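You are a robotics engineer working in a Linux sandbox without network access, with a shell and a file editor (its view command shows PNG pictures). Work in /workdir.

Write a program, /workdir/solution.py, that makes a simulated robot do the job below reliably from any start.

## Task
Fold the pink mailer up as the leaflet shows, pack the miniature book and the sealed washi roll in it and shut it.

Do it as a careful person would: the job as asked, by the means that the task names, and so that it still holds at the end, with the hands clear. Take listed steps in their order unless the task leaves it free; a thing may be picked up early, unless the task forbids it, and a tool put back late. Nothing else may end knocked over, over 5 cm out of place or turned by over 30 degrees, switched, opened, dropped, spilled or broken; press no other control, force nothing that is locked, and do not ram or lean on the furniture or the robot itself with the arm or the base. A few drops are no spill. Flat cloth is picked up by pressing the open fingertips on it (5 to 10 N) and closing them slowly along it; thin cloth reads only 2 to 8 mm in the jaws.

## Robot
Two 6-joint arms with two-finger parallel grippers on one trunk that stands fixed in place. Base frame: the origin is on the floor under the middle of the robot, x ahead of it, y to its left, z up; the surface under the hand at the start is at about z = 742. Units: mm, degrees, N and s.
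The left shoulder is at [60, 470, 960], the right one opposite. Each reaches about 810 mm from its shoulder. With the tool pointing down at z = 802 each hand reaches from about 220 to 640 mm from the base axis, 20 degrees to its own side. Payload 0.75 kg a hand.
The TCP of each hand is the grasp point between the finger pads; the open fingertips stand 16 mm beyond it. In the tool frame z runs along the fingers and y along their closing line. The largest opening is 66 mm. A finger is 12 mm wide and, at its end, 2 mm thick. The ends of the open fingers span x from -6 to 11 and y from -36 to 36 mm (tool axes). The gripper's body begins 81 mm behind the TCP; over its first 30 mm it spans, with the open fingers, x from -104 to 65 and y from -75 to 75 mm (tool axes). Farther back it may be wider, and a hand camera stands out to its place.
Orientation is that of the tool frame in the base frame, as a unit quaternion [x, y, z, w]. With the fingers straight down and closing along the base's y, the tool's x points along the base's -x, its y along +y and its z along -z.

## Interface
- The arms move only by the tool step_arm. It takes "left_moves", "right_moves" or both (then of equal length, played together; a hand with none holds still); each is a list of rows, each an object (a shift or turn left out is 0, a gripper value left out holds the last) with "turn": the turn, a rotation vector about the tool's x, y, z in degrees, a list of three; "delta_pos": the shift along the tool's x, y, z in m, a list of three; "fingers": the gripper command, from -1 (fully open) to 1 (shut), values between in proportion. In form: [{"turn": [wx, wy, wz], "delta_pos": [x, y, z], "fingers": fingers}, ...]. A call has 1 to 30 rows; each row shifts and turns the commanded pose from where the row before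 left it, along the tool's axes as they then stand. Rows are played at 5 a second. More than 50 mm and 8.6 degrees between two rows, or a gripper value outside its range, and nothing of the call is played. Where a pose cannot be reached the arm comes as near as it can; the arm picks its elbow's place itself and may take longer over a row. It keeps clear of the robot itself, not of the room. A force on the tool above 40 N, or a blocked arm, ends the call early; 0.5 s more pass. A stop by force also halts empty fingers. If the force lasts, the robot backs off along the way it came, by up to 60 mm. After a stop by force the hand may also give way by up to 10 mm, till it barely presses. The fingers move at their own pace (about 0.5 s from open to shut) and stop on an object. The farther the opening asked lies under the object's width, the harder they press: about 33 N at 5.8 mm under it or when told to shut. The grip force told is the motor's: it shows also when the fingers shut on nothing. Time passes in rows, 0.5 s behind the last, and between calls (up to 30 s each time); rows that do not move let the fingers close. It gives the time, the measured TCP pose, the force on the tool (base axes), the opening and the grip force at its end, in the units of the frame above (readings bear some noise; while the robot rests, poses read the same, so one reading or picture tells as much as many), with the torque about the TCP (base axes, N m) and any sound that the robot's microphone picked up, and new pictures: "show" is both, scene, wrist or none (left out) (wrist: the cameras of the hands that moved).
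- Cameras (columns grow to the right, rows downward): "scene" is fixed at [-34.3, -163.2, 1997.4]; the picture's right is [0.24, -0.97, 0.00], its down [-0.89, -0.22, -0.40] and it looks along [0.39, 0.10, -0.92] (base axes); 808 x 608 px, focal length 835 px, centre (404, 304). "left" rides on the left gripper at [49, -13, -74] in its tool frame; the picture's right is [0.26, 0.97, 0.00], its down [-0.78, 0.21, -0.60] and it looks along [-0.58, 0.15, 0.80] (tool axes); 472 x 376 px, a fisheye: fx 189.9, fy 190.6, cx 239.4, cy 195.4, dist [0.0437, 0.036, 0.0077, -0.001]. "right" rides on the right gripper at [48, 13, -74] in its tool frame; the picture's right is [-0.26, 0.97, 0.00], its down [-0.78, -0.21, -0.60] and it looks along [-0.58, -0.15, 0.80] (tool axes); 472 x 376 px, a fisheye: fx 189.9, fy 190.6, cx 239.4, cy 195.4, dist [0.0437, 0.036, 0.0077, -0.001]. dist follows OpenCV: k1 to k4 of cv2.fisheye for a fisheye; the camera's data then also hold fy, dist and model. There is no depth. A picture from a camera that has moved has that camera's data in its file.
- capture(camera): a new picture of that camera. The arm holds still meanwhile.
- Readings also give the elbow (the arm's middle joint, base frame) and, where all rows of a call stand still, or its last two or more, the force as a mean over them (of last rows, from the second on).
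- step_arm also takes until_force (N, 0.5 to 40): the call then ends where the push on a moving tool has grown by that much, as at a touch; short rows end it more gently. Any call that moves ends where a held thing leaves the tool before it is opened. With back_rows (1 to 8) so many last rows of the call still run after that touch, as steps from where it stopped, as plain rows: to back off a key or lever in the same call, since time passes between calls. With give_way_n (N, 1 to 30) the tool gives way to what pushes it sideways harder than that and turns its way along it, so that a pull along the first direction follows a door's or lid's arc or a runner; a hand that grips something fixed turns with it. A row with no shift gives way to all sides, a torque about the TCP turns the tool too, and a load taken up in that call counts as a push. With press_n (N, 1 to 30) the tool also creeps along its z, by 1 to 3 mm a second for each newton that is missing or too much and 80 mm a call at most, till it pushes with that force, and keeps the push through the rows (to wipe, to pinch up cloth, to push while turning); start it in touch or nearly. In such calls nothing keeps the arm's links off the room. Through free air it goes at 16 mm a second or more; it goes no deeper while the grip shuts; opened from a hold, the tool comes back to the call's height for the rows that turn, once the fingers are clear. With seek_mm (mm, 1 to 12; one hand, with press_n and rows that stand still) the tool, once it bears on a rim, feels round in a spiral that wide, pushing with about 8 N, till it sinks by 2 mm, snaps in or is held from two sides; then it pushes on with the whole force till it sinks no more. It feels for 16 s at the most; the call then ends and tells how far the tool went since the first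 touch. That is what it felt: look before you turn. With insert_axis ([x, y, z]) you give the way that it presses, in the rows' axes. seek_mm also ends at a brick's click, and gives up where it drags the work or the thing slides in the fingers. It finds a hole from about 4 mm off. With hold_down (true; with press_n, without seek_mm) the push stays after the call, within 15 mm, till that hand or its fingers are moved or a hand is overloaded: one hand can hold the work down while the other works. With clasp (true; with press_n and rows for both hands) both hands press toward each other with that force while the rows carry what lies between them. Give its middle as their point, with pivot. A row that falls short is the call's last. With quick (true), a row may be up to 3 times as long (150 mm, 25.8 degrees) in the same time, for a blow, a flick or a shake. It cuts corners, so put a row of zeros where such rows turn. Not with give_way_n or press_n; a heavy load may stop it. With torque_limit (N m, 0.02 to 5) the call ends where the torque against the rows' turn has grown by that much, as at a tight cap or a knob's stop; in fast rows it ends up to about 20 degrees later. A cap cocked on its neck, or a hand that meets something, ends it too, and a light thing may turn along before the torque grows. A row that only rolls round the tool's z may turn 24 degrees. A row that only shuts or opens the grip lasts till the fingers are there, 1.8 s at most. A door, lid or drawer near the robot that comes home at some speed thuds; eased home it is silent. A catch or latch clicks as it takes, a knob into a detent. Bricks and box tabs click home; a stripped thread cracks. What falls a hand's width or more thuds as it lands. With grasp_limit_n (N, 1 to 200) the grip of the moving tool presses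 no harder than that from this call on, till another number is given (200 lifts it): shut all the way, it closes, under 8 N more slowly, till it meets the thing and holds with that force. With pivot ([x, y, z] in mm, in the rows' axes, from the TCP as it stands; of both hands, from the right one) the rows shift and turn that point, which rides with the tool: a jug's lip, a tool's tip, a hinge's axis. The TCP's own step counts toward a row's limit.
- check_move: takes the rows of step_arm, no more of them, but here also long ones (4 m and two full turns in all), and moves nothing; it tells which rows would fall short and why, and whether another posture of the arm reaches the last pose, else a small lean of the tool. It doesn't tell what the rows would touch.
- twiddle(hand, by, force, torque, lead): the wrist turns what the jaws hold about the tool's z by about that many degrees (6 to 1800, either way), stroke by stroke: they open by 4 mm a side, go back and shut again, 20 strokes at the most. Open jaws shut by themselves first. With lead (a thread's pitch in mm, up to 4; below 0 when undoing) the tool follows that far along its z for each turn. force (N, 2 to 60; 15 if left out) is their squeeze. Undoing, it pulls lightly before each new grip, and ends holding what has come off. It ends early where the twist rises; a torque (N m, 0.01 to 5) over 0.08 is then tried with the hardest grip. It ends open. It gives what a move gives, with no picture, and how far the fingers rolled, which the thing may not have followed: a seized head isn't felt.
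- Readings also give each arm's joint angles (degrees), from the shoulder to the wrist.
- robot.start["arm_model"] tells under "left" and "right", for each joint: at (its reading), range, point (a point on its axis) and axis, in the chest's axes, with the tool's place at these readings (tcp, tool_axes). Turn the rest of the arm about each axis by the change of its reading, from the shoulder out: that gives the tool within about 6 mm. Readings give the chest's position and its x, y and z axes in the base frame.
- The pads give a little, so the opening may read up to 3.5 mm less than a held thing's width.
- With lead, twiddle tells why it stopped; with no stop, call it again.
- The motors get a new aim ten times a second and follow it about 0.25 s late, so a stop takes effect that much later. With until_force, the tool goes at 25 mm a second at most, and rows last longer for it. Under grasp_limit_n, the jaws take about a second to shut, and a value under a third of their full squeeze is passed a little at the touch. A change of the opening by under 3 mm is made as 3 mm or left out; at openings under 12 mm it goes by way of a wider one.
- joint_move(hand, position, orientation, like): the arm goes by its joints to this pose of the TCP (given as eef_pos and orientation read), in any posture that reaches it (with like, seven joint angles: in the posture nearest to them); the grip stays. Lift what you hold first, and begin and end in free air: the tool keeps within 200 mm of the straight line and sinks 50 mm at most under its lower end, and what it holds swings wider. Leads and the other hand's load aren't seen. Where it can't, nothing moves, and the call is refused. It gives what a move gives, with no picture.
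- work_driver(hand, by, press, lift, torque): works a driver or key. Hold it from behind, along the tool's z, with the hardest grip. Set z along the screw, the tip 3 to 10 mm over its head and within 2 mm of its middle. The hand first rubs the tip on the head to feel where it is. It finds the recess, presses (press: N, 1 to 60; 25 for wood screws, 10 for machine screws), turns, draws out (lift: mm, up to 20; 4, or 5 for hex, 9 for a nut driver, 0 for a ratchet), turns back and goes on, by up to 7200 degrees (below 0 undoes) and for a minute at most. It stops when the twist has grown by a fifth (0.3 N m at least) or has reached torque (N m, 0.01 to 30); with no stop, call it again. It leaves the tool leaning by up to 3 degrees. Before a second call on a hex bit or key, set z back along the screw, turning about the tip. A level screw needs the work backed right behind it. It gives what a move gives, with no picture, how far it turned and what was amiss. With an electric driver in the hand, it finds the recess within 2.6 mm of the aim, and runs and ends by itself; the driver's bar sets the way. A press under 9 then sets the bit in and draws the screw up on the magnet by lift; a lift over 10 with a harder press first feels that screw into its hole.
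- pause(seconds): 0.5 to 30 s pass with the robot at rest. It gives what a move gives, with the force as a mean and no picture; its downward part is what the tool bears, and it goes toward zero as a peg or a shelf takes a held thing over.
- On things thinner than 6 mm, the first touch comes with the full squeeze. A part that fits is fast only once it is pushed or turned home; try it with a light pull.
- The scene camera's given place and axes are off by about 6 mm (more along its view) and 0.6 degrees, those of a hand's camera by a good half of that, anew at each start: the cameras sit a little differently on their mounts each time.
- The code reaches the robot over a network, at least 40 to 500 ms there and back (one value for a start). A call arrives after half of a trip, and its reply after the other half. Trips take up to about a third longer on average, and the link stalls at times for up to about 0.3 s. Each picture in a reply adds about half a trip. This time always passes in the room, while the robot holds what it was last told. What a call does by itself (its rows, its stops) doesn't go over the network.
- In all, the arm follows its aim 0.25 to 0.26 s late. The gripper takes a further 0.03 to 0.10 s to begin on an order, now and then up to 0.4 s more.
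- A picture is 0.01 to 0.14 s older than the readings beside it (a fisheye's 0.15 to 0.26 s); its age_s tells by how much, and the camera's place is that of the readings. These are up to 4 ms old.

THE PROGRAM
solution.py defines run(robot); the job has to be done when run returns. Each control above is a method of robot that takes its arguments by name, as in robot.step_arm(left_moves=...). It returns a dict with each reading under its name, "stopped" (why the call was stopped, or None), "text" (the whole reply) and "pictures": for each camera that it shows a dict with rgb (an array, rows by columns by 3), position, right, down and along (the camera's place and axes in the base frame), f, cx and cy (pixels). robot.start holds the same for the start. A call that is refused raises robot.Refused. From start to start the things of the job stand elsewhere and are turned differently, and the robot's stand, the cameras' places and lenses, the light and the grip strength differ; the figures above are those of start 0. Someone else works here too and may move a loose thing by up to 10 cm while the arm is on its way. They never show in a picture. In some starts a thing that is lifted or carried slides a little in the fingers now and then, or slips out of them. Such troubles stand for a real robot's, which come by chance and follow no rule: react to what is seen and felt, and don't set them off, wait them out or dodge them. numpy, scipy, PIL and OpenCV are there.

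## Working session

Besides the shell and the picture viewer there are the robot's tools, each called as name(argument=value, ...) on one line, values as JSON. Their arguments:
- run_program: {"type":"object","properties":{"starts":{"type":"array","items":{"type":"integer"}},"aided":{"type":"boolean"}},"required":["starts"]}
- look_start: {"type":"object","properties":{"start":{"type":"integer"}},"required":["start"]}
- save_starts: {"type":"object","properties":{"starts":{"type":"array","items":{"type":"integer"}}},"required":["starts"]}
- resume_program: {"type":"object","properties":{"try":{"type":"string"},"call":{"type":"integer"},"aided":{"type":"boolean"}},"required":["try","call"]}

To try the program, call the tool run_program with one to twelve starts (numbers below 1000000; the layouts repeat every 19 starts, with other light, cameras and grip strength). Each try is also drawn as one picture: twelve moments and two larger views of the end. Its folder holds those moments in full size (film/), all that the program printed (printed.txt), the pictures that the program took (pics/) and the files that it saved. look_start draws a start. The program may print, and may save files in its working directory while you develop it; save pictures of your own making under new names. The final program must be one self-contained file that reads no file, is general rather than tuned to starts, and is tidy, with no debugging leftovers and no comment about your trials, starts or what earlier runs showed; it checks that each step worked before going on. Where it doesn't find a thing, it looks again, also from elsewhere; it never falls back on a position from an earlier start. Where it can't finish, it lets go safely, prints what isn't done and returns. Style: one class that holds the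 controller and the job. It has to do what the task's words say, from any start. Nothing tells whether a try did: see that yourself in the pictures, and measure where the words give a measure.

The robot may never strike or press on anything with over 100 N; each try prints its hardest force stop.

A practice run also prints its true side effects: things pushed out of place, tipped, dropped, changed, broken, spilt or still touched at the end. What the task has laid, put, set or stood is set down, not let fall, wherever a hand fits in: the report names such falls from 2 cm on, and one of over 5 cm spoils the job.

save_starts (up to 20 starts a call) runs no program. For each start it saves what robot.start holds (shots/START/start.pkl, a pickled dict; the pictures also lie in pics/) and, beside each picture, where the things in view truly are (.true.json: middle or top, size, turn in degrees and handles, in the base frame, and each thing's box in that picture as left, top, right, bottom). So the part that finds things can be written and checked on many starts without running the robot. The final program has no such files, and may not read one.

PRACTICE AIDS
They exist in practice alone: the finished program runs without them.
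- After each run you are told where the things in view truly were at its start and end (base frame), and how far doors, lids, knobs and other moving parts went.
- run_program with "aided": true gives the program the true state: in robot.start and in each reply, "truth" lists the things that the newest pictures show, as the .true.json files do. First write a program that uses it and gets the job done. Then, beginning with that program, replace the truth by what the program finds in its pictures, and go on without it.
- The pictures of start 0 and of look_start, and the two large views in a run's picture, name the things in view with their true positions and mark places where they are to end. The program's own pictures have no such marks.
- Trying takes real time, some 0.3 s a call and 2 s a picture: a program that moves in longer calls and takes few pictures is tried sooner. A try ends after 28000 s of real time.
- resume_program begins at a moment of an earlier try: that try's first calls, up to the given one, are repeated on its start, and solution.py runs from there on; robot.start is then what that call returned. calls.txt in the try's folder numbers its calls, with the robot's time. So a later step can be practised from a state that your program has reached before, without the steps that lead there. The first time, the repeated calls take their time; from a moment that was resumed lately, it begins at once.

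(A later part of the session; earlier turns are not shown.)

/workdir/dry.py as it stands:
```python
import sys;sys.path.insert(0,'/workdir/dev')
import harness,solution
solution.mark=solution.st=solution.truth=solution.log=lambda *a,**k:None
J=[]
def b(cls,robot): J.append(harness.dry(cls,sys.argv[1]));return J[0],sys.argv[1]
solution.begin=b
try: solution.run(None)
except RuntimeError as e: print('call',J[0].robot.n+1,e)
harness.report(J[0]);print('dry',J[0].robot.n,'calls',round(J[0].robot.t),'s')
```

```bash
cd /workdir && wc -l dev/*.py solution.py dry.py && cat dev/core.py
```

```text
   27 dev/cam.py
  510 dev/core.py
   88 dev/design.py
   66 dev/fit.py
  108 dev/harness.py
  157 dev/job.py
   39 dev/kin.py
   21 dev/plot.py
   28 solution.py
    9 dry.py
 1053 total
import numpy as np, cv2
from scipy.spatial.transform import Rotation

HANDS = ('left', 'right')
SIDE = {'left': 1, 'right': -1}
JOINTS = [0, 1, 3, 4, 5, 6]
TABLE = 742.0
CARD = 2.6
OPEN = 66.0
TIP = np.array([2.5, 0.0, 16.0])
UP = np.array([0.0, 0.0, 1.0])
STIFFNESS = np.array([1.25, 4.7, 4.3, 1.1, 2.1, 1.0])


def sin(degrees):
    return np.sin(np.radians(degrees))


def cos(degrees):
    return np.cos(np.radians(degrees))


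def unit(v):
    v = np.asarray(v, float)
    return v / np.linalg.norm(v)


def turn(vector):
    """Rotation matrix of a rotation vector in degrees."""
    return cv2.Rodrigues(np.radians(np.asarray(vector, float)))[0]


def angles_of(matrix):
    """Rotation vector of a rotation matrix, in degrees."""
    return Rotation.from_matrix(matrix).as_rotvec(degrees=True)


def frame(axes=np.eye(3), origin=(0, 0, 0)):
    pose = np.eye(4)
    pose[:3, :3], pose[:3, 3] = axes, origin
    return pose


def inverse(pose):
    return frame(pose[:3, :3].T, -pose[:3, :3].T @ pose[:3, 3])


def carry(pose, points):
    return np.asarray(points, float) @ pose[:3, :3].T + pose[:3, 3]


def nudge(pose, by):
    """The pose shifted by by[:3] and turned about its own origin by by[3:]."""
    return frame(turn(by[3:6]) @ pose[:3, :3], pose[:3, 3] + by[:3])


def gap(pose, origin):
    """The six numbers that nudge origin onto pose."""
    return np.r_[pose[:3, 3] - origin[:3, 3], angles_of(pose[:3, :3] @ origin[:3, :3].T)]


def aim(point, along, camera_side, at=TIP):
    """Tool pose with the tool's point `at` on `point` and the fingers pointing `along`."""
    z = unit(along)
    x = unit(np.asarray(camera_side, float) - z * np.dot(camera_side, z))
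    axes = np.array([x, np.cross(z, x), z]).T
    return frame(axes, np.asarray(point, float) - axes @ at)


def finger(point, back, face, opening, camera_side):
    """Waypoint with one fingertip on `point`, its flat side toward `face`, and the hand lying toward `back`."""
    across = np.cross(face, back)
    across = across * np.sign(np.dot(across, camera_side))
    pose = aim(point, -np.asarray(back, float), across)
    pose[:3, 3] += pose[:3, 1] * np.sign(pose[:3, 1] @ face) * opening / 2
    return spot(pose, opening)


def sample(image, pixels):
    flat = pixels.reshape(-1, 1, 2).astype(np.float32)
    parts = [cv2.remap(image, flat[i:i + 30000], None, cv2.INTER_LINEAR) for i in range(0, len(flat), 30000)]
    return np.concatenate(parts).reshape(pixels.shape[:-1] + image.shape[2:]) if parts else np.zeros(pixels.shape[:-1] + image.shape[2:])


def lens(picture, points):
    """Pixels of points given in the camera's own axes."""
    focal = np.array([picture['f'], picture.get('fy', picture['f'])])
    centre = np.array([picture['cx'], picture['cy']]) - 0.5
    if picture.get('model') != 'fisheye':
        return points[..., :2] / np.maximum(points[..., 2:], 1) * focal + centre
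    radius = np.hypot(points[..., 0], points[..., 1]) + 1e-9
    angle = np.arctan2(radius, points[..., 2])
    bent = angle * np.polyval(np.r_[np.array(picture['dist'])[::-1], 1], np.minimum(angle ** 2, 2.5))
    return points[..., :2] * (bent / radius)[..., None] * focal + centre


def mirrored(half):
    return half + [(u, -v) for u, v in half[::-1]]


# name: (parent, a point of the crease, the way from the crease to the free edge, outline), all on the flat blank
PANELS = {
    'base': (None, None, None, mirrored([(-54, 88), (54, 88)])),
    'front': ('base', (-54, 0), (-1, 0), mirrored([(-102.5, 1), (-104, 5.5), (-107.5, 8.8), (-112.5, 10), (-112.5, 85), (-54, 85)])),
    'back': ('base', (54, 0), (1, 0), mirrored([(54, 85), (113, 85)])),
    'lid': ('back', (113, 0), (1, 0), mirrored([(113, 77), (217.6, 77)])),
    'tuck': ('lid', (217.6, 0), (1, 0), mirrored([(217.6, 73), (251, 73), (261, 70.5), (269, 63), (271.5, 53)]))}
for _hand, _s in SIDE.items():
    _ear = [(56, 85), (56, 132), (59, 135), (96, 135), (110, 110), (111, 85)]
    for _name, _parent, _outline in (
            ('front ear', 'front', [(-u, v) for u, v in _ear]), ('back ear', 'back', _ear),
            ('wing', 'lid', [(114, 77), (117, 88), (124, 100), (134, 111), (161, 127), (195, 127), (212, 77)]),
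            ('outer', 'base', [(-53, 88), (-53, 147.2), (53, 147.2), (53, 88)]),
            ('top', _hand + ' outer', [(-50, 147.2), (-50, 154.1), (50, 154.1), (50, 147.2)]),
            ('inner', _hand + ' top', [(-50, 154.1), (-47, 211), (47, 211), (50, 154.1)])):
        PANELS[_hand + ' ' + _name] = (_parent, (0, _s * _outline[0][1]), (0, _s), [(u, _s * v) for u, v in _outline])
SLOT = {'scene': 3, 'left': 9, 'right': 21, **{name: 32 + k for k, name in enumerate(PANELS) if k}}


def along_edges(polygon, step=5.0, trim=2.0):
    """Points along an outline and the outward normals there."""
    polygon = np.array(polygon, float)
    following = np.roll(polygon, -1, 0)
    sense = np.sign((polygon[:, 0] * following[:, 1] - polygon[:, 1] * following[:, 0]).sum())
    points, normals = [], []
    for a, b in zip(polygon, following):
        length = np.linalg.norm(b - a)
        if length > 2 * trim + 1:
            count = max(1, int((length - 2 * trim) / step))
            for t in trim + (np.arange(count) + 0.5) * (length - 2 * trim) / count:
                points.append(np.r_[a + (b - a) * t / length, CARD / 2])
                normals.append(np.cross(np.r_[(b - a) / length, 0], UP) * sense)
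    return np.array(points), np.array(normals)


def spin(point, vector):
    """The motion that turns about a point by a rotation vector in degrees."""
    return frame(origin=point) @ frame(turn(vector)) @ frame(origin=-np.asarray(point, float))


def shifted(waypoint, by):
    return (frame(origin=by) @ waypoint[0], *waypoint[1:])


def drawn_back(waypoint, by):
    return (waypoint[0] @ frame(origin=[0, 0, -by]), *waypoint[1:])


def bearing(waypoint, force):
    return spot(*waypoint[:2], -UP * force)


def leaning(point, azimuth, elevation, roll, opening=0.0):
    """Waypoint with the fingertips on `point` and the hand lying toward a direction; at roll 0 its camera is on top."""
    back = np.array([cos(elevation) * cos(azimuth), cos(elevation) * sin(azimuth), sin(elevation)])
    return spot(aim(point, -back, turn(back * roll) @ [-cos(azimuth) * back[2], -sin(azimuth) * back[2], cos(elevation)]), opening)


def spot(pose, opening=0.0, push=(0, 0, 0)):
    """A waypoint: the tool's pose, the opening of the jaws and the force with which the tool bears."""
    return pose, float(opening), np.array(push, float)


class Core:
    def __init__(self, robot):
        self.robot = robot
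        self.now = robot.start
        self.chain = {}
        chest = np.round(robot.start['chest position'])
        for hand in HANDS:
            model = robot.start['arm_model'][hand]
            self.chain[hand] = dict(
                zero=np.array(model['at'])[JOINTS], limits=np.array(model['range'])[JOINTS],
                points=np.array(model['point'])[JOINTS] + chest,
                axes=np.array([unit(a) for a in np.array(model['axis'])[JOINTS]]),
                tool=frame(Rotation.from_matrix(np.array(model['tool_axes']).T).as_matrix(), np.array(model['tcp']) + chest))
        self.state = np.zeros(49)
        self.spread = np.diag(np.r_[40, 40, 5, [6] * 3, [0.6] * 3, ([0.6, 0.4, 0.6, 2, 2, 2] + [2.5] * 3 + [0.35] * 3) * 2, [0.2] * 16] ** 2)
        self.command, self.goal, self.plan, self.drift = {}, {}, {}, {}
        self.lag = {h: np.r_[np.zeros(6), 0.9, 0.3, 0.2, 0.65, 0.37, 0.2, 0.15, 0.2] for h in HANDS}
        self.lag_spread = {h: np.diag(np.r_[[0.1] * 6, 0.5, 0.3, 0.07, 0.15, 0.1, 0.07, 0.07, 0.07] ** 2) for h in HANDS}
        self.opening = {h: OPEN for h in HANDS}
        self.push, self.strain = {h: np.zeros(3) for h in HANDS}, {h: np.zeros(6) for h in HANDS}

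    # ---- kinematics
    def forward(self, hand, joints):
        """Tool pose, its Jacobian (mm and degrees per degree) and the joints' places."""
        chain = self.chain[hand]
        pose, axes, points = np.eye(4), [], []
        for axis, point, angle in zip(chain['axes'], chain['points'], joints - chain['zero']):
            axes.append(pose[:3, :3] @ axis)
            points.append(carry(pose, point))
            spin = turn(axis * angle)
            pose = pose @ frame(spin, point - spin @ point)
        pose = pose @ chain['tool']
        axes, points = np.array(axes), np.array(points)
        return pose, np.vstack([np.radians(np.cross(axes, pose[:3, 3] - points)).T, axes.T]), points

    def solve(self, hand, target, joints):
        """Joint angles near the given ones that bring the tool to the target, and what is missing."""
        weight = np.array([1, 1, 1, 3, 3, 3.0])
        limits = self.chain[hand]['limits']
        for _ in range(50):
            pose, jacobian, _ = self.forward(hand, joints)
            miss = gap(target, pose) * weight
            if np.abs(miss).max() < 0.02:
                break
            jacobian = jacobian * weight[:, None]
            step = np.linalg.solve(jacobian.T @ jacobian + 0.01 * np.eye(6), jacobian.T @ miss)
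            joints = np.clip(joints + step / max(1, np.abs(step).max() / 20), limits[:, 0], limits[:, 1])
        return joints, np.abs(miss).max()
< truncated lines 248-290 >
...0, 0, 95, 0, 75, 30]
        before = self.read_joints(hand)
        self.now = self.robot.joint_move(hand=hand, position=target[:3, 3].tolist(), like=like,
                                         orientation=Rotation.from_matrix(target[:3, :3]).as_quat().tolist())
        self.command[hand] = target
        self.plan[hand] = self.read_joints(hand)
        self.drift[hand] = np.clip((self.plan[hand] - before) / 2, -1, 1)
        self.goal[hand] = self.true_pose(hand)

    def row(self, hand, goal, opening, push):
        """One row of step_arm: the goal, plus what the soft joints lose to the push, to sag and to friction."""
        joints, miss = self.solve(hand, goal, self.plan[hand] + self.offsets(hand))
        if miss > 2:
            raise RuntimeError(f'OUT OF REACH {hand} {goal[:3, 3].round()} {miss:.1f} {joints.round()}')
        joints = joints - self.offsets(hand)
        jacobian = self.forward(hand, joints)[1]
        strain = np.degrees(jacobian[:3]).T @ push / 1000 / STIFFNESS
        self.drift[hand] = np.clip(self.drift[hand] + (joints + strain - self.plan[hand] - self.strain[hand]) / 0.1, -1, 1)
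        self.plan[hand], self.goal[hand], self.strain[hand] = joints, goal, strain
        self.push[hand], self.opening[hand] = push, opening
        pose, jacobian, terms = self.lag_terms(hand, joints, self.drift[hand])
        command = nudge(pose, jacobian @ (strain - terms @ self.lag[hand]))
        step = inverse(self.command[hand]) @ command
        self.command[hand] = command
        self.audit()
        return {'delta_pos': (step[:3, 3] / 1000).tolist(), 'turn': angles_of(step[:3, :3]).tolist(), 'fingers': self.fingers(hand)}

    def fingers(self, hand):
        return float(np.clip(1 - 2 * self.opening[hand] / OPEN, -1, 1))

    def move(self, speed=25.0, rest=0, free=False, show='none', squeeze=None, **ways):
        """Lead the hands through their waypoints (in the box's frame), speed in mm a row."""
        box = self.box()
        ways = {h: way if isinstance(way, list) else [way] for h, way in ways.items()}
        rows = {h: [] for h in ways}
        for leg in range(max(map(len, ways.values()))):
            legs, count = {}, 1
            for hand, way in ways.items():
                pose, opening, push = way[min(leg, len(way) - 1)]
                tip = self.goal[hand] @ frame(origin=TIP)
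                span = gap(box @ pose @ frame(origin=TIP), tip)
                push = box[:3, :3] @ push - self.push[hand]
                legs[hand] = tip, span, self.opening[hand], opening - self.opening[hand], self.push[hand], push
                count = max(count, np.linalg.norm(span[:3]) / speed, np.linalg.norm(span[3:]) / min(6.0, 1.5 + speed / 4), np.linalg.norm(push) / 5)
            count = int(np.ceil(count - 1e-6))
            for share in np.arange(1, count + 1) / count:
                for hand, (tip, span, opening, wider, push, harder) in legs.items():
                    rows[hand].append(self.row(hand, nudge(tip, span * share) @ frame(origin=-TIP), opening + wider * share, push + harder * share))
        for hand in ways:
            rows[hand] += [{'fingers': self.fingers(hand)}] * rest
        total = len(next(iter(rows.values())))
        for first in range(0, total, 30):
            last = first + 30 >= total
            self.now = self.robot.step_arm(show=show if last else 'none', **({'grasp_limit_n': squeeze} if squeeze else {}),
                                           **{h + '_moves': r[first:first + 30] for h, r in rows.items()})
            trouble = self.now['stopped'] or [v for k, v in self.now.items() if 'out of reach' in k]
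            if trouble:
                print('STOPPED', trouble)
                for hand in ways:
                    self.take_stock(hand)
                raise RuntimeError(trouble)
        if free:
            for hand in ways:
                self.learn_lag(hand)

    def swing(self, hand, waypoint):
        """Waypoints that take the fingertips straight to a waypoint, with the hand turning as its joints allow."""
        box = self.box()
        end = self.posture(hand, box @ waypoint[0])
        if end is None:
            raise RuntimeError(f'NO POSTURE {hand} {waypoint[0][:3, 3].round()}')
        start, first, last = self.plan[hand] + self.offsets(hand), carry(self.goal[hand], TIP), carry(box @ waypoint[0], TIP)
        steps = int(np.ceil(np.abs(end - start).max() / 22 + 0.1))
        way = []
        for share in np.arange(1, steps + 1) / steps:
            axes = self.forward(hand, start + (end - start) * share)[0][:3, :3]
            way.append(spot(inverse(box) @ frame(axes, first + (last - first) * share - axes @ TIP), waypoint[1]))
        return way

    def travel(self, hand, waypoint):
        self.move(speed=40, **{hand: self.swing(hand, waypoint)})

    def take_stock(self, hand):
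        """After a stop the arm's command is where it stands."""
        self.command[hand], self.goal[hand], self.plan[hand] = self.read_pose(hand), self.true_pose(hand), self.read_joints(hand)
        self.push[hand], self.strain[hand] = np.zeros(3), np.zeros(6)

    def jaws(self, hand, opening, squeeze=None, rows=2):
        self.opening[hand] = opening
        self.now = self.robot.step_arm(**{hand + '_moves': [{'fingers': self.fingers(hand)}] * rows}, **({'grasp_limit_n': squeeze} if squeeze else {}))
        if self.now['stopped']:
            self.take_stock(hand)
            raise RuntimeError(self.now['stopped'])
        return self.now[hand + '_opening']

    def audit(self):
        pass

    def feel(self, hand, waypoint, push):
        """Go to a waypoint just within something, with a push; gives the waypoint at which the hand was stopped."""
        self.move(speed=4, rest=2, **{hand: spot(*waypoint[:2], push)})
        way = unit(push)
        return shifted(waypoint, way * ((self.tip(hand) - carry(waypoint[0], TIP)) @ way))

    def land(self, hand, waypoint):
        """Come down onto the surface at a waypoint; gives the waypoint at the height where it was felt."""
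        self.move(**{hand: shifted(waypoint, UP * 22)})
        self.move(speed=5, free=True, rest=1, **{hand: shifted(waypoint, UP * 7)})
        return self.feel(hand, shifted(waypoint, -UP * 2), -UP * 4)

    def press(self, hand, waypoint, force):
        """Come down on the card at a waypoint and bear on it with about that force."""
        self.move(speed=3, rest=1, **{hand: bearing(self.land(hand, waypoint), force)})

    def here(self, hand):
        return spot(inverse(self.box()) @ self.goal[hand], self.opening[hand])

    def rise(self, hand, height):
        """Stop bearing and lift the hand."""
        self.move(speed=6, **{hand: [self.here(hand), shifted(self.here(hand), UP * 6)]})
        self.move(**{hand: shifted(self.here(hand), UP * height)})

    def learn_lag(self, hand):
        _, jacobian, terms = self.lag_terms(hand, self.plan[hand], self.drift[hand])
        sees = jacobian @ terms
        miss = gap(self.read_pose(hand), self.command[hand]) - sees @ self.lag[hand]
        spread = self.lag_spread[hand] + np.diag(np.r_[[0.03] * 6, np.zeros(8)] ** 2)
        noise = jacobian @ jacobian.T * 0.15 ** 2 + np.diag([0.3] * 3 + [0.1] * 3) ** 2
        gain = spread @ sees.T @ np.linalg.inv(sees @ spread @ sees.T + noise)
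        self.lag[hand] = self.lag[hand] + gain @ miss
        self.lag_spread[hand] = spread - gain @ sees @ spread

    # ---- vision
    def view(self, name, reply=None):
        picture = dict((reply or self.robot.capture(camera=name))['pictures'][name])
        rgb = picture['rgb'].astype(np.float32)
        light = rgb.mean(2)
        red = cv2.GaussianBlur((rgb[..., 0] - rgb[..., 1]) / (3 * light + 30), (0, 0), 1.5)
        light = cv2.GaussianBlur(light, (0, 0), 1.0)
        axes = Rotation.from_matrix(np.array([picture[k] for k in ('right', 'down', 'along')]).T).as_matrix()
        picture.update(name=name, reply=self.now, given=frame(axes, picture['position']), contrast=rgb[..., 0] - rgb[..., 1],
                       pink=((red > 0.05) & (light > 70)).astype(np.float32),
                       mat=((red < -0.06) & (light > 25)).astype(np.float32))
        return picture

    def camera(self, view, state=None):
        state = self.state if state is None else state
        name, slot = view['name'], SLOT[view['name']]
        if name == 'scene':
            return nudge(view['given'], state[slot:slot + 6])
        mount = nudge(inverse(self.read_pose(name, view['reply'])) @ view['given'], state[slot + 6:slot + 12])
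        return self.true_pose(name, state, view['reply']) @ mount

    def project(self, view, points, state=None):
        return lens(view, carry(inverse(self.camera(view, state)), points))

    def panels(self, state=None):
        """The motion that takes each panel from the flat blank to where it is, in the box's frame."""
        state = self.state if state is None else state
        poses = {}
        for name, (parent, crease, out, _) in PANELS.items():
            poses[name] = poses[parent] @ spin([*crease, CARD / 2], np.array([out[1], -out[0], 0]) * state[SLOT[name]]) if parent else np.eye(4)
        return poses

    def panel(self, name, angle):
        state = self.state.copy()
        state[SLOT[name]] = angle
        return self.panels(state)[name]

    def find_blank(self, view):
        cell = 4.0
        xs, ys = np.arange(-50, 900, cell), np.arange(-650, 650, cell)
        pixels = self.project(view, np.stack(np.broadcast_arrays(xs[:, None], ys[None], TABLE), -1))
        chart = sample(view['pink'], pixels) - sample(view['mat'], pixels)
        best = (-1e9,)
        for yaw in range(-60, 61, 2):
            shape = np.zeros((161, 161), np.uint8)
            for *_, outline in PANELS.values():
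                corners = np.array(outline) @ turn([0, 0, yaw])[:2, :2].T / cell + 80
                cv2.fillPoly(shape, [np.round(corners[:, ::-1] * 16).astype(np.int32)], 1, shift=4)
            mask = 2.0 * shape - cv2.dilate(shape, np.ones((9, 9), np.uint8))
            score = cv2.matchTemplate(chart, mask.astype(np.float32), cv2.TM_CCORR) / np.abs(mask).sum()
            i, j = np.unravel_index(score.argmax(), score.shape)
            best = max(best, (score[i, j], xs[i + 80], ys[j + 80], yaw))
        return best

    def fit_blank(self, view, windows):
        edges = [along_edges(panel[3]) for panel in PANELS.values()]
        owner = np.concatenate([[k] * len(e[0]) for k, e in enumerate(edges)])
        middle, outward = (np.vstack(part) for part in zip(*edges))

        def place(points, which, state):
            poses = np.array(list(self.panels(state).values()))[which]
            return self.project(view, carry(self.box(state), np.einsum('nij,nj->ni', poses[:, :3, :3], points) + poses[:, :3, 3]), state)

        prior, state, known = self.state, self.state.copy(), np.linalg.inv(self.spread)
        for window in windows:
            pixels = place(middle, owner, state)
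            tangent = place(middle + np.cross(UP, outward) * 0.5, owner, state) - pixels
            normal = tangent[:, ::-1] * [1, -1] / (np.linalg.norm(tangent, axis=1, keepdims=True) + 1e-9)
            normal *= np.sign(((place(middle + outward * 0.5, owner, state) - pixels) * normal).sum(1))[:, None]
            points = middle + UP * CARD / 2 * np.sign(((place(middle + UP, owner, state) - pixels) * normal).sum(1))[:, None]
            cover = np.zeros(view['pink'].shape, np.float32)
            for k in range(len(edges)):
                cv2.fillPoly(cover, [np.round(pixels[owner == k] * 16).astype(np.int32)], 1, shift=4)
            pixels = place(points, owner, state)
            clear = sample(cover, pixels[:, None] + normal[:, None] * np.array([[2], [4], [6]])).max(1) < 0.5
            steps = np.arange(-window - 3, window + 3.1, 0.5)
            line = pixels[:, None] + normal[:, None] * steps[:, None]
            contrast, pink, mat = (sample(view[k], line) for k in ('contrast', 'pink', 'mat'))
            steps = steps[6:-6]
            strength = (contrast[:, 4:-8] - contrast[:, 8:-4]) * (pink[:, :-12] > 0.5) * (mat[:, 12:] > 0.5) * (1 - 0.3 * np.abs(steps) / window)
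            index = np.clip(strength.argmax(1), 1, len(steps) - 2)
            a, b, c = (strength[np.arange(len(index)), index + k] for k in (-1, 0, 1))
            shift = steps[index] + 0.5 * np.clip((a - c) / (2 * (a - 2 * b + c) - 1e-9), -0.5, 0.5)
            seen = (b > 15) & clear
            found = (pixels + normal * shift[:, None])[seen]
            miss = lambda s: ((place(points[seen], owner[seen], s) - found) * normal[seen]).sum(1)
            error = miss(state)
            slope = np.array([(miss(state + d) - error) / 0.01 for d in np.eye(len(state)) * 0.01]).T
            step = np.zeros(len(state))
            for _ in range(3):
                weight = 1 / (1 + ((error + slope @ step) / (window / 4)) ** 2) / 1.5 ** 2
                info = known + slope.T @ (slope * weight[:, None])
                step = -np.linalg.solve(info, slope.T @ (weight * error) + known @ (state - prior))
            state = state + step
        self.state, self.spread = state, np.linalg.inv(info)
        return int(seen.sum()), round(float(np.median(np.abs(error + slope @ step))), 2)

    def doubt(self, shift=0.0, yaw=0.0, **creases):
        """Allow for a slip of the box, and set creases to (angle, how far off it may be)."""
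        self.spread[:3, :3] += np.diag([shift, shift, yaw]) ** 2
        for name, (angle, spread) in creases.items():
            k = SLOT[name]
            self.spread[k], self.spread[:, k] = 0, 0
            self.state[k], self.spread[k, k] = angle, spread ** 2

    def calibrate(self):
        for hand in HANDS:
            self.anchor(hand, aim([330, 420 * SIDE[hand], 960], -UP, [-1, 0, 0]))
        scene = self.view('scene')
        score, *self.state[:3] = self.find_blank(scene)
        print('blank', round(float(score), 2), self.state[:3], self.fit_blank(scene, (6, 3, 2)))
        stations = [((60, 150, 170), (0.1, -0.3), (0, -1)), ((130, 130, 100), (0, 0), (0.3, -1)), ((60, 130, 90), (0.1, -0.7), (0.1, -1)),
                    ((-30, 120, 90), (0.6, -0.2), (-1, 0.3)), ((20, 140, 100), (-0.2, -0.1), (-1, -0.7)), ((90, 120, 130), (0.3, -0.4), (-1, -0.2))]
        report = []
        for k, (place, lean, side) in enumerate(stations):
            ways = {}
            for hand in HANDS:
                m = np.array([1, SIDE[hand], 1])
                back = self.box()[:3, :3].T
                ways[hand] = spot(aim(m * place, back @ (m * [*lean, -1]), back @ (m * [*side, 0])), OPEN)
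            self.move(rest=2, free=True, show='wrist', **ways)
            for hand in HANDS:
                miss = gap(self.true_pose(hand), self.goal[hand])[:3].round(1)
                report.append(self.fit_blank(self.view(hand, self.now), (24, 12, 6, 3, 2) if k < 2 else (8, 4, 2)))
        print(report)
```

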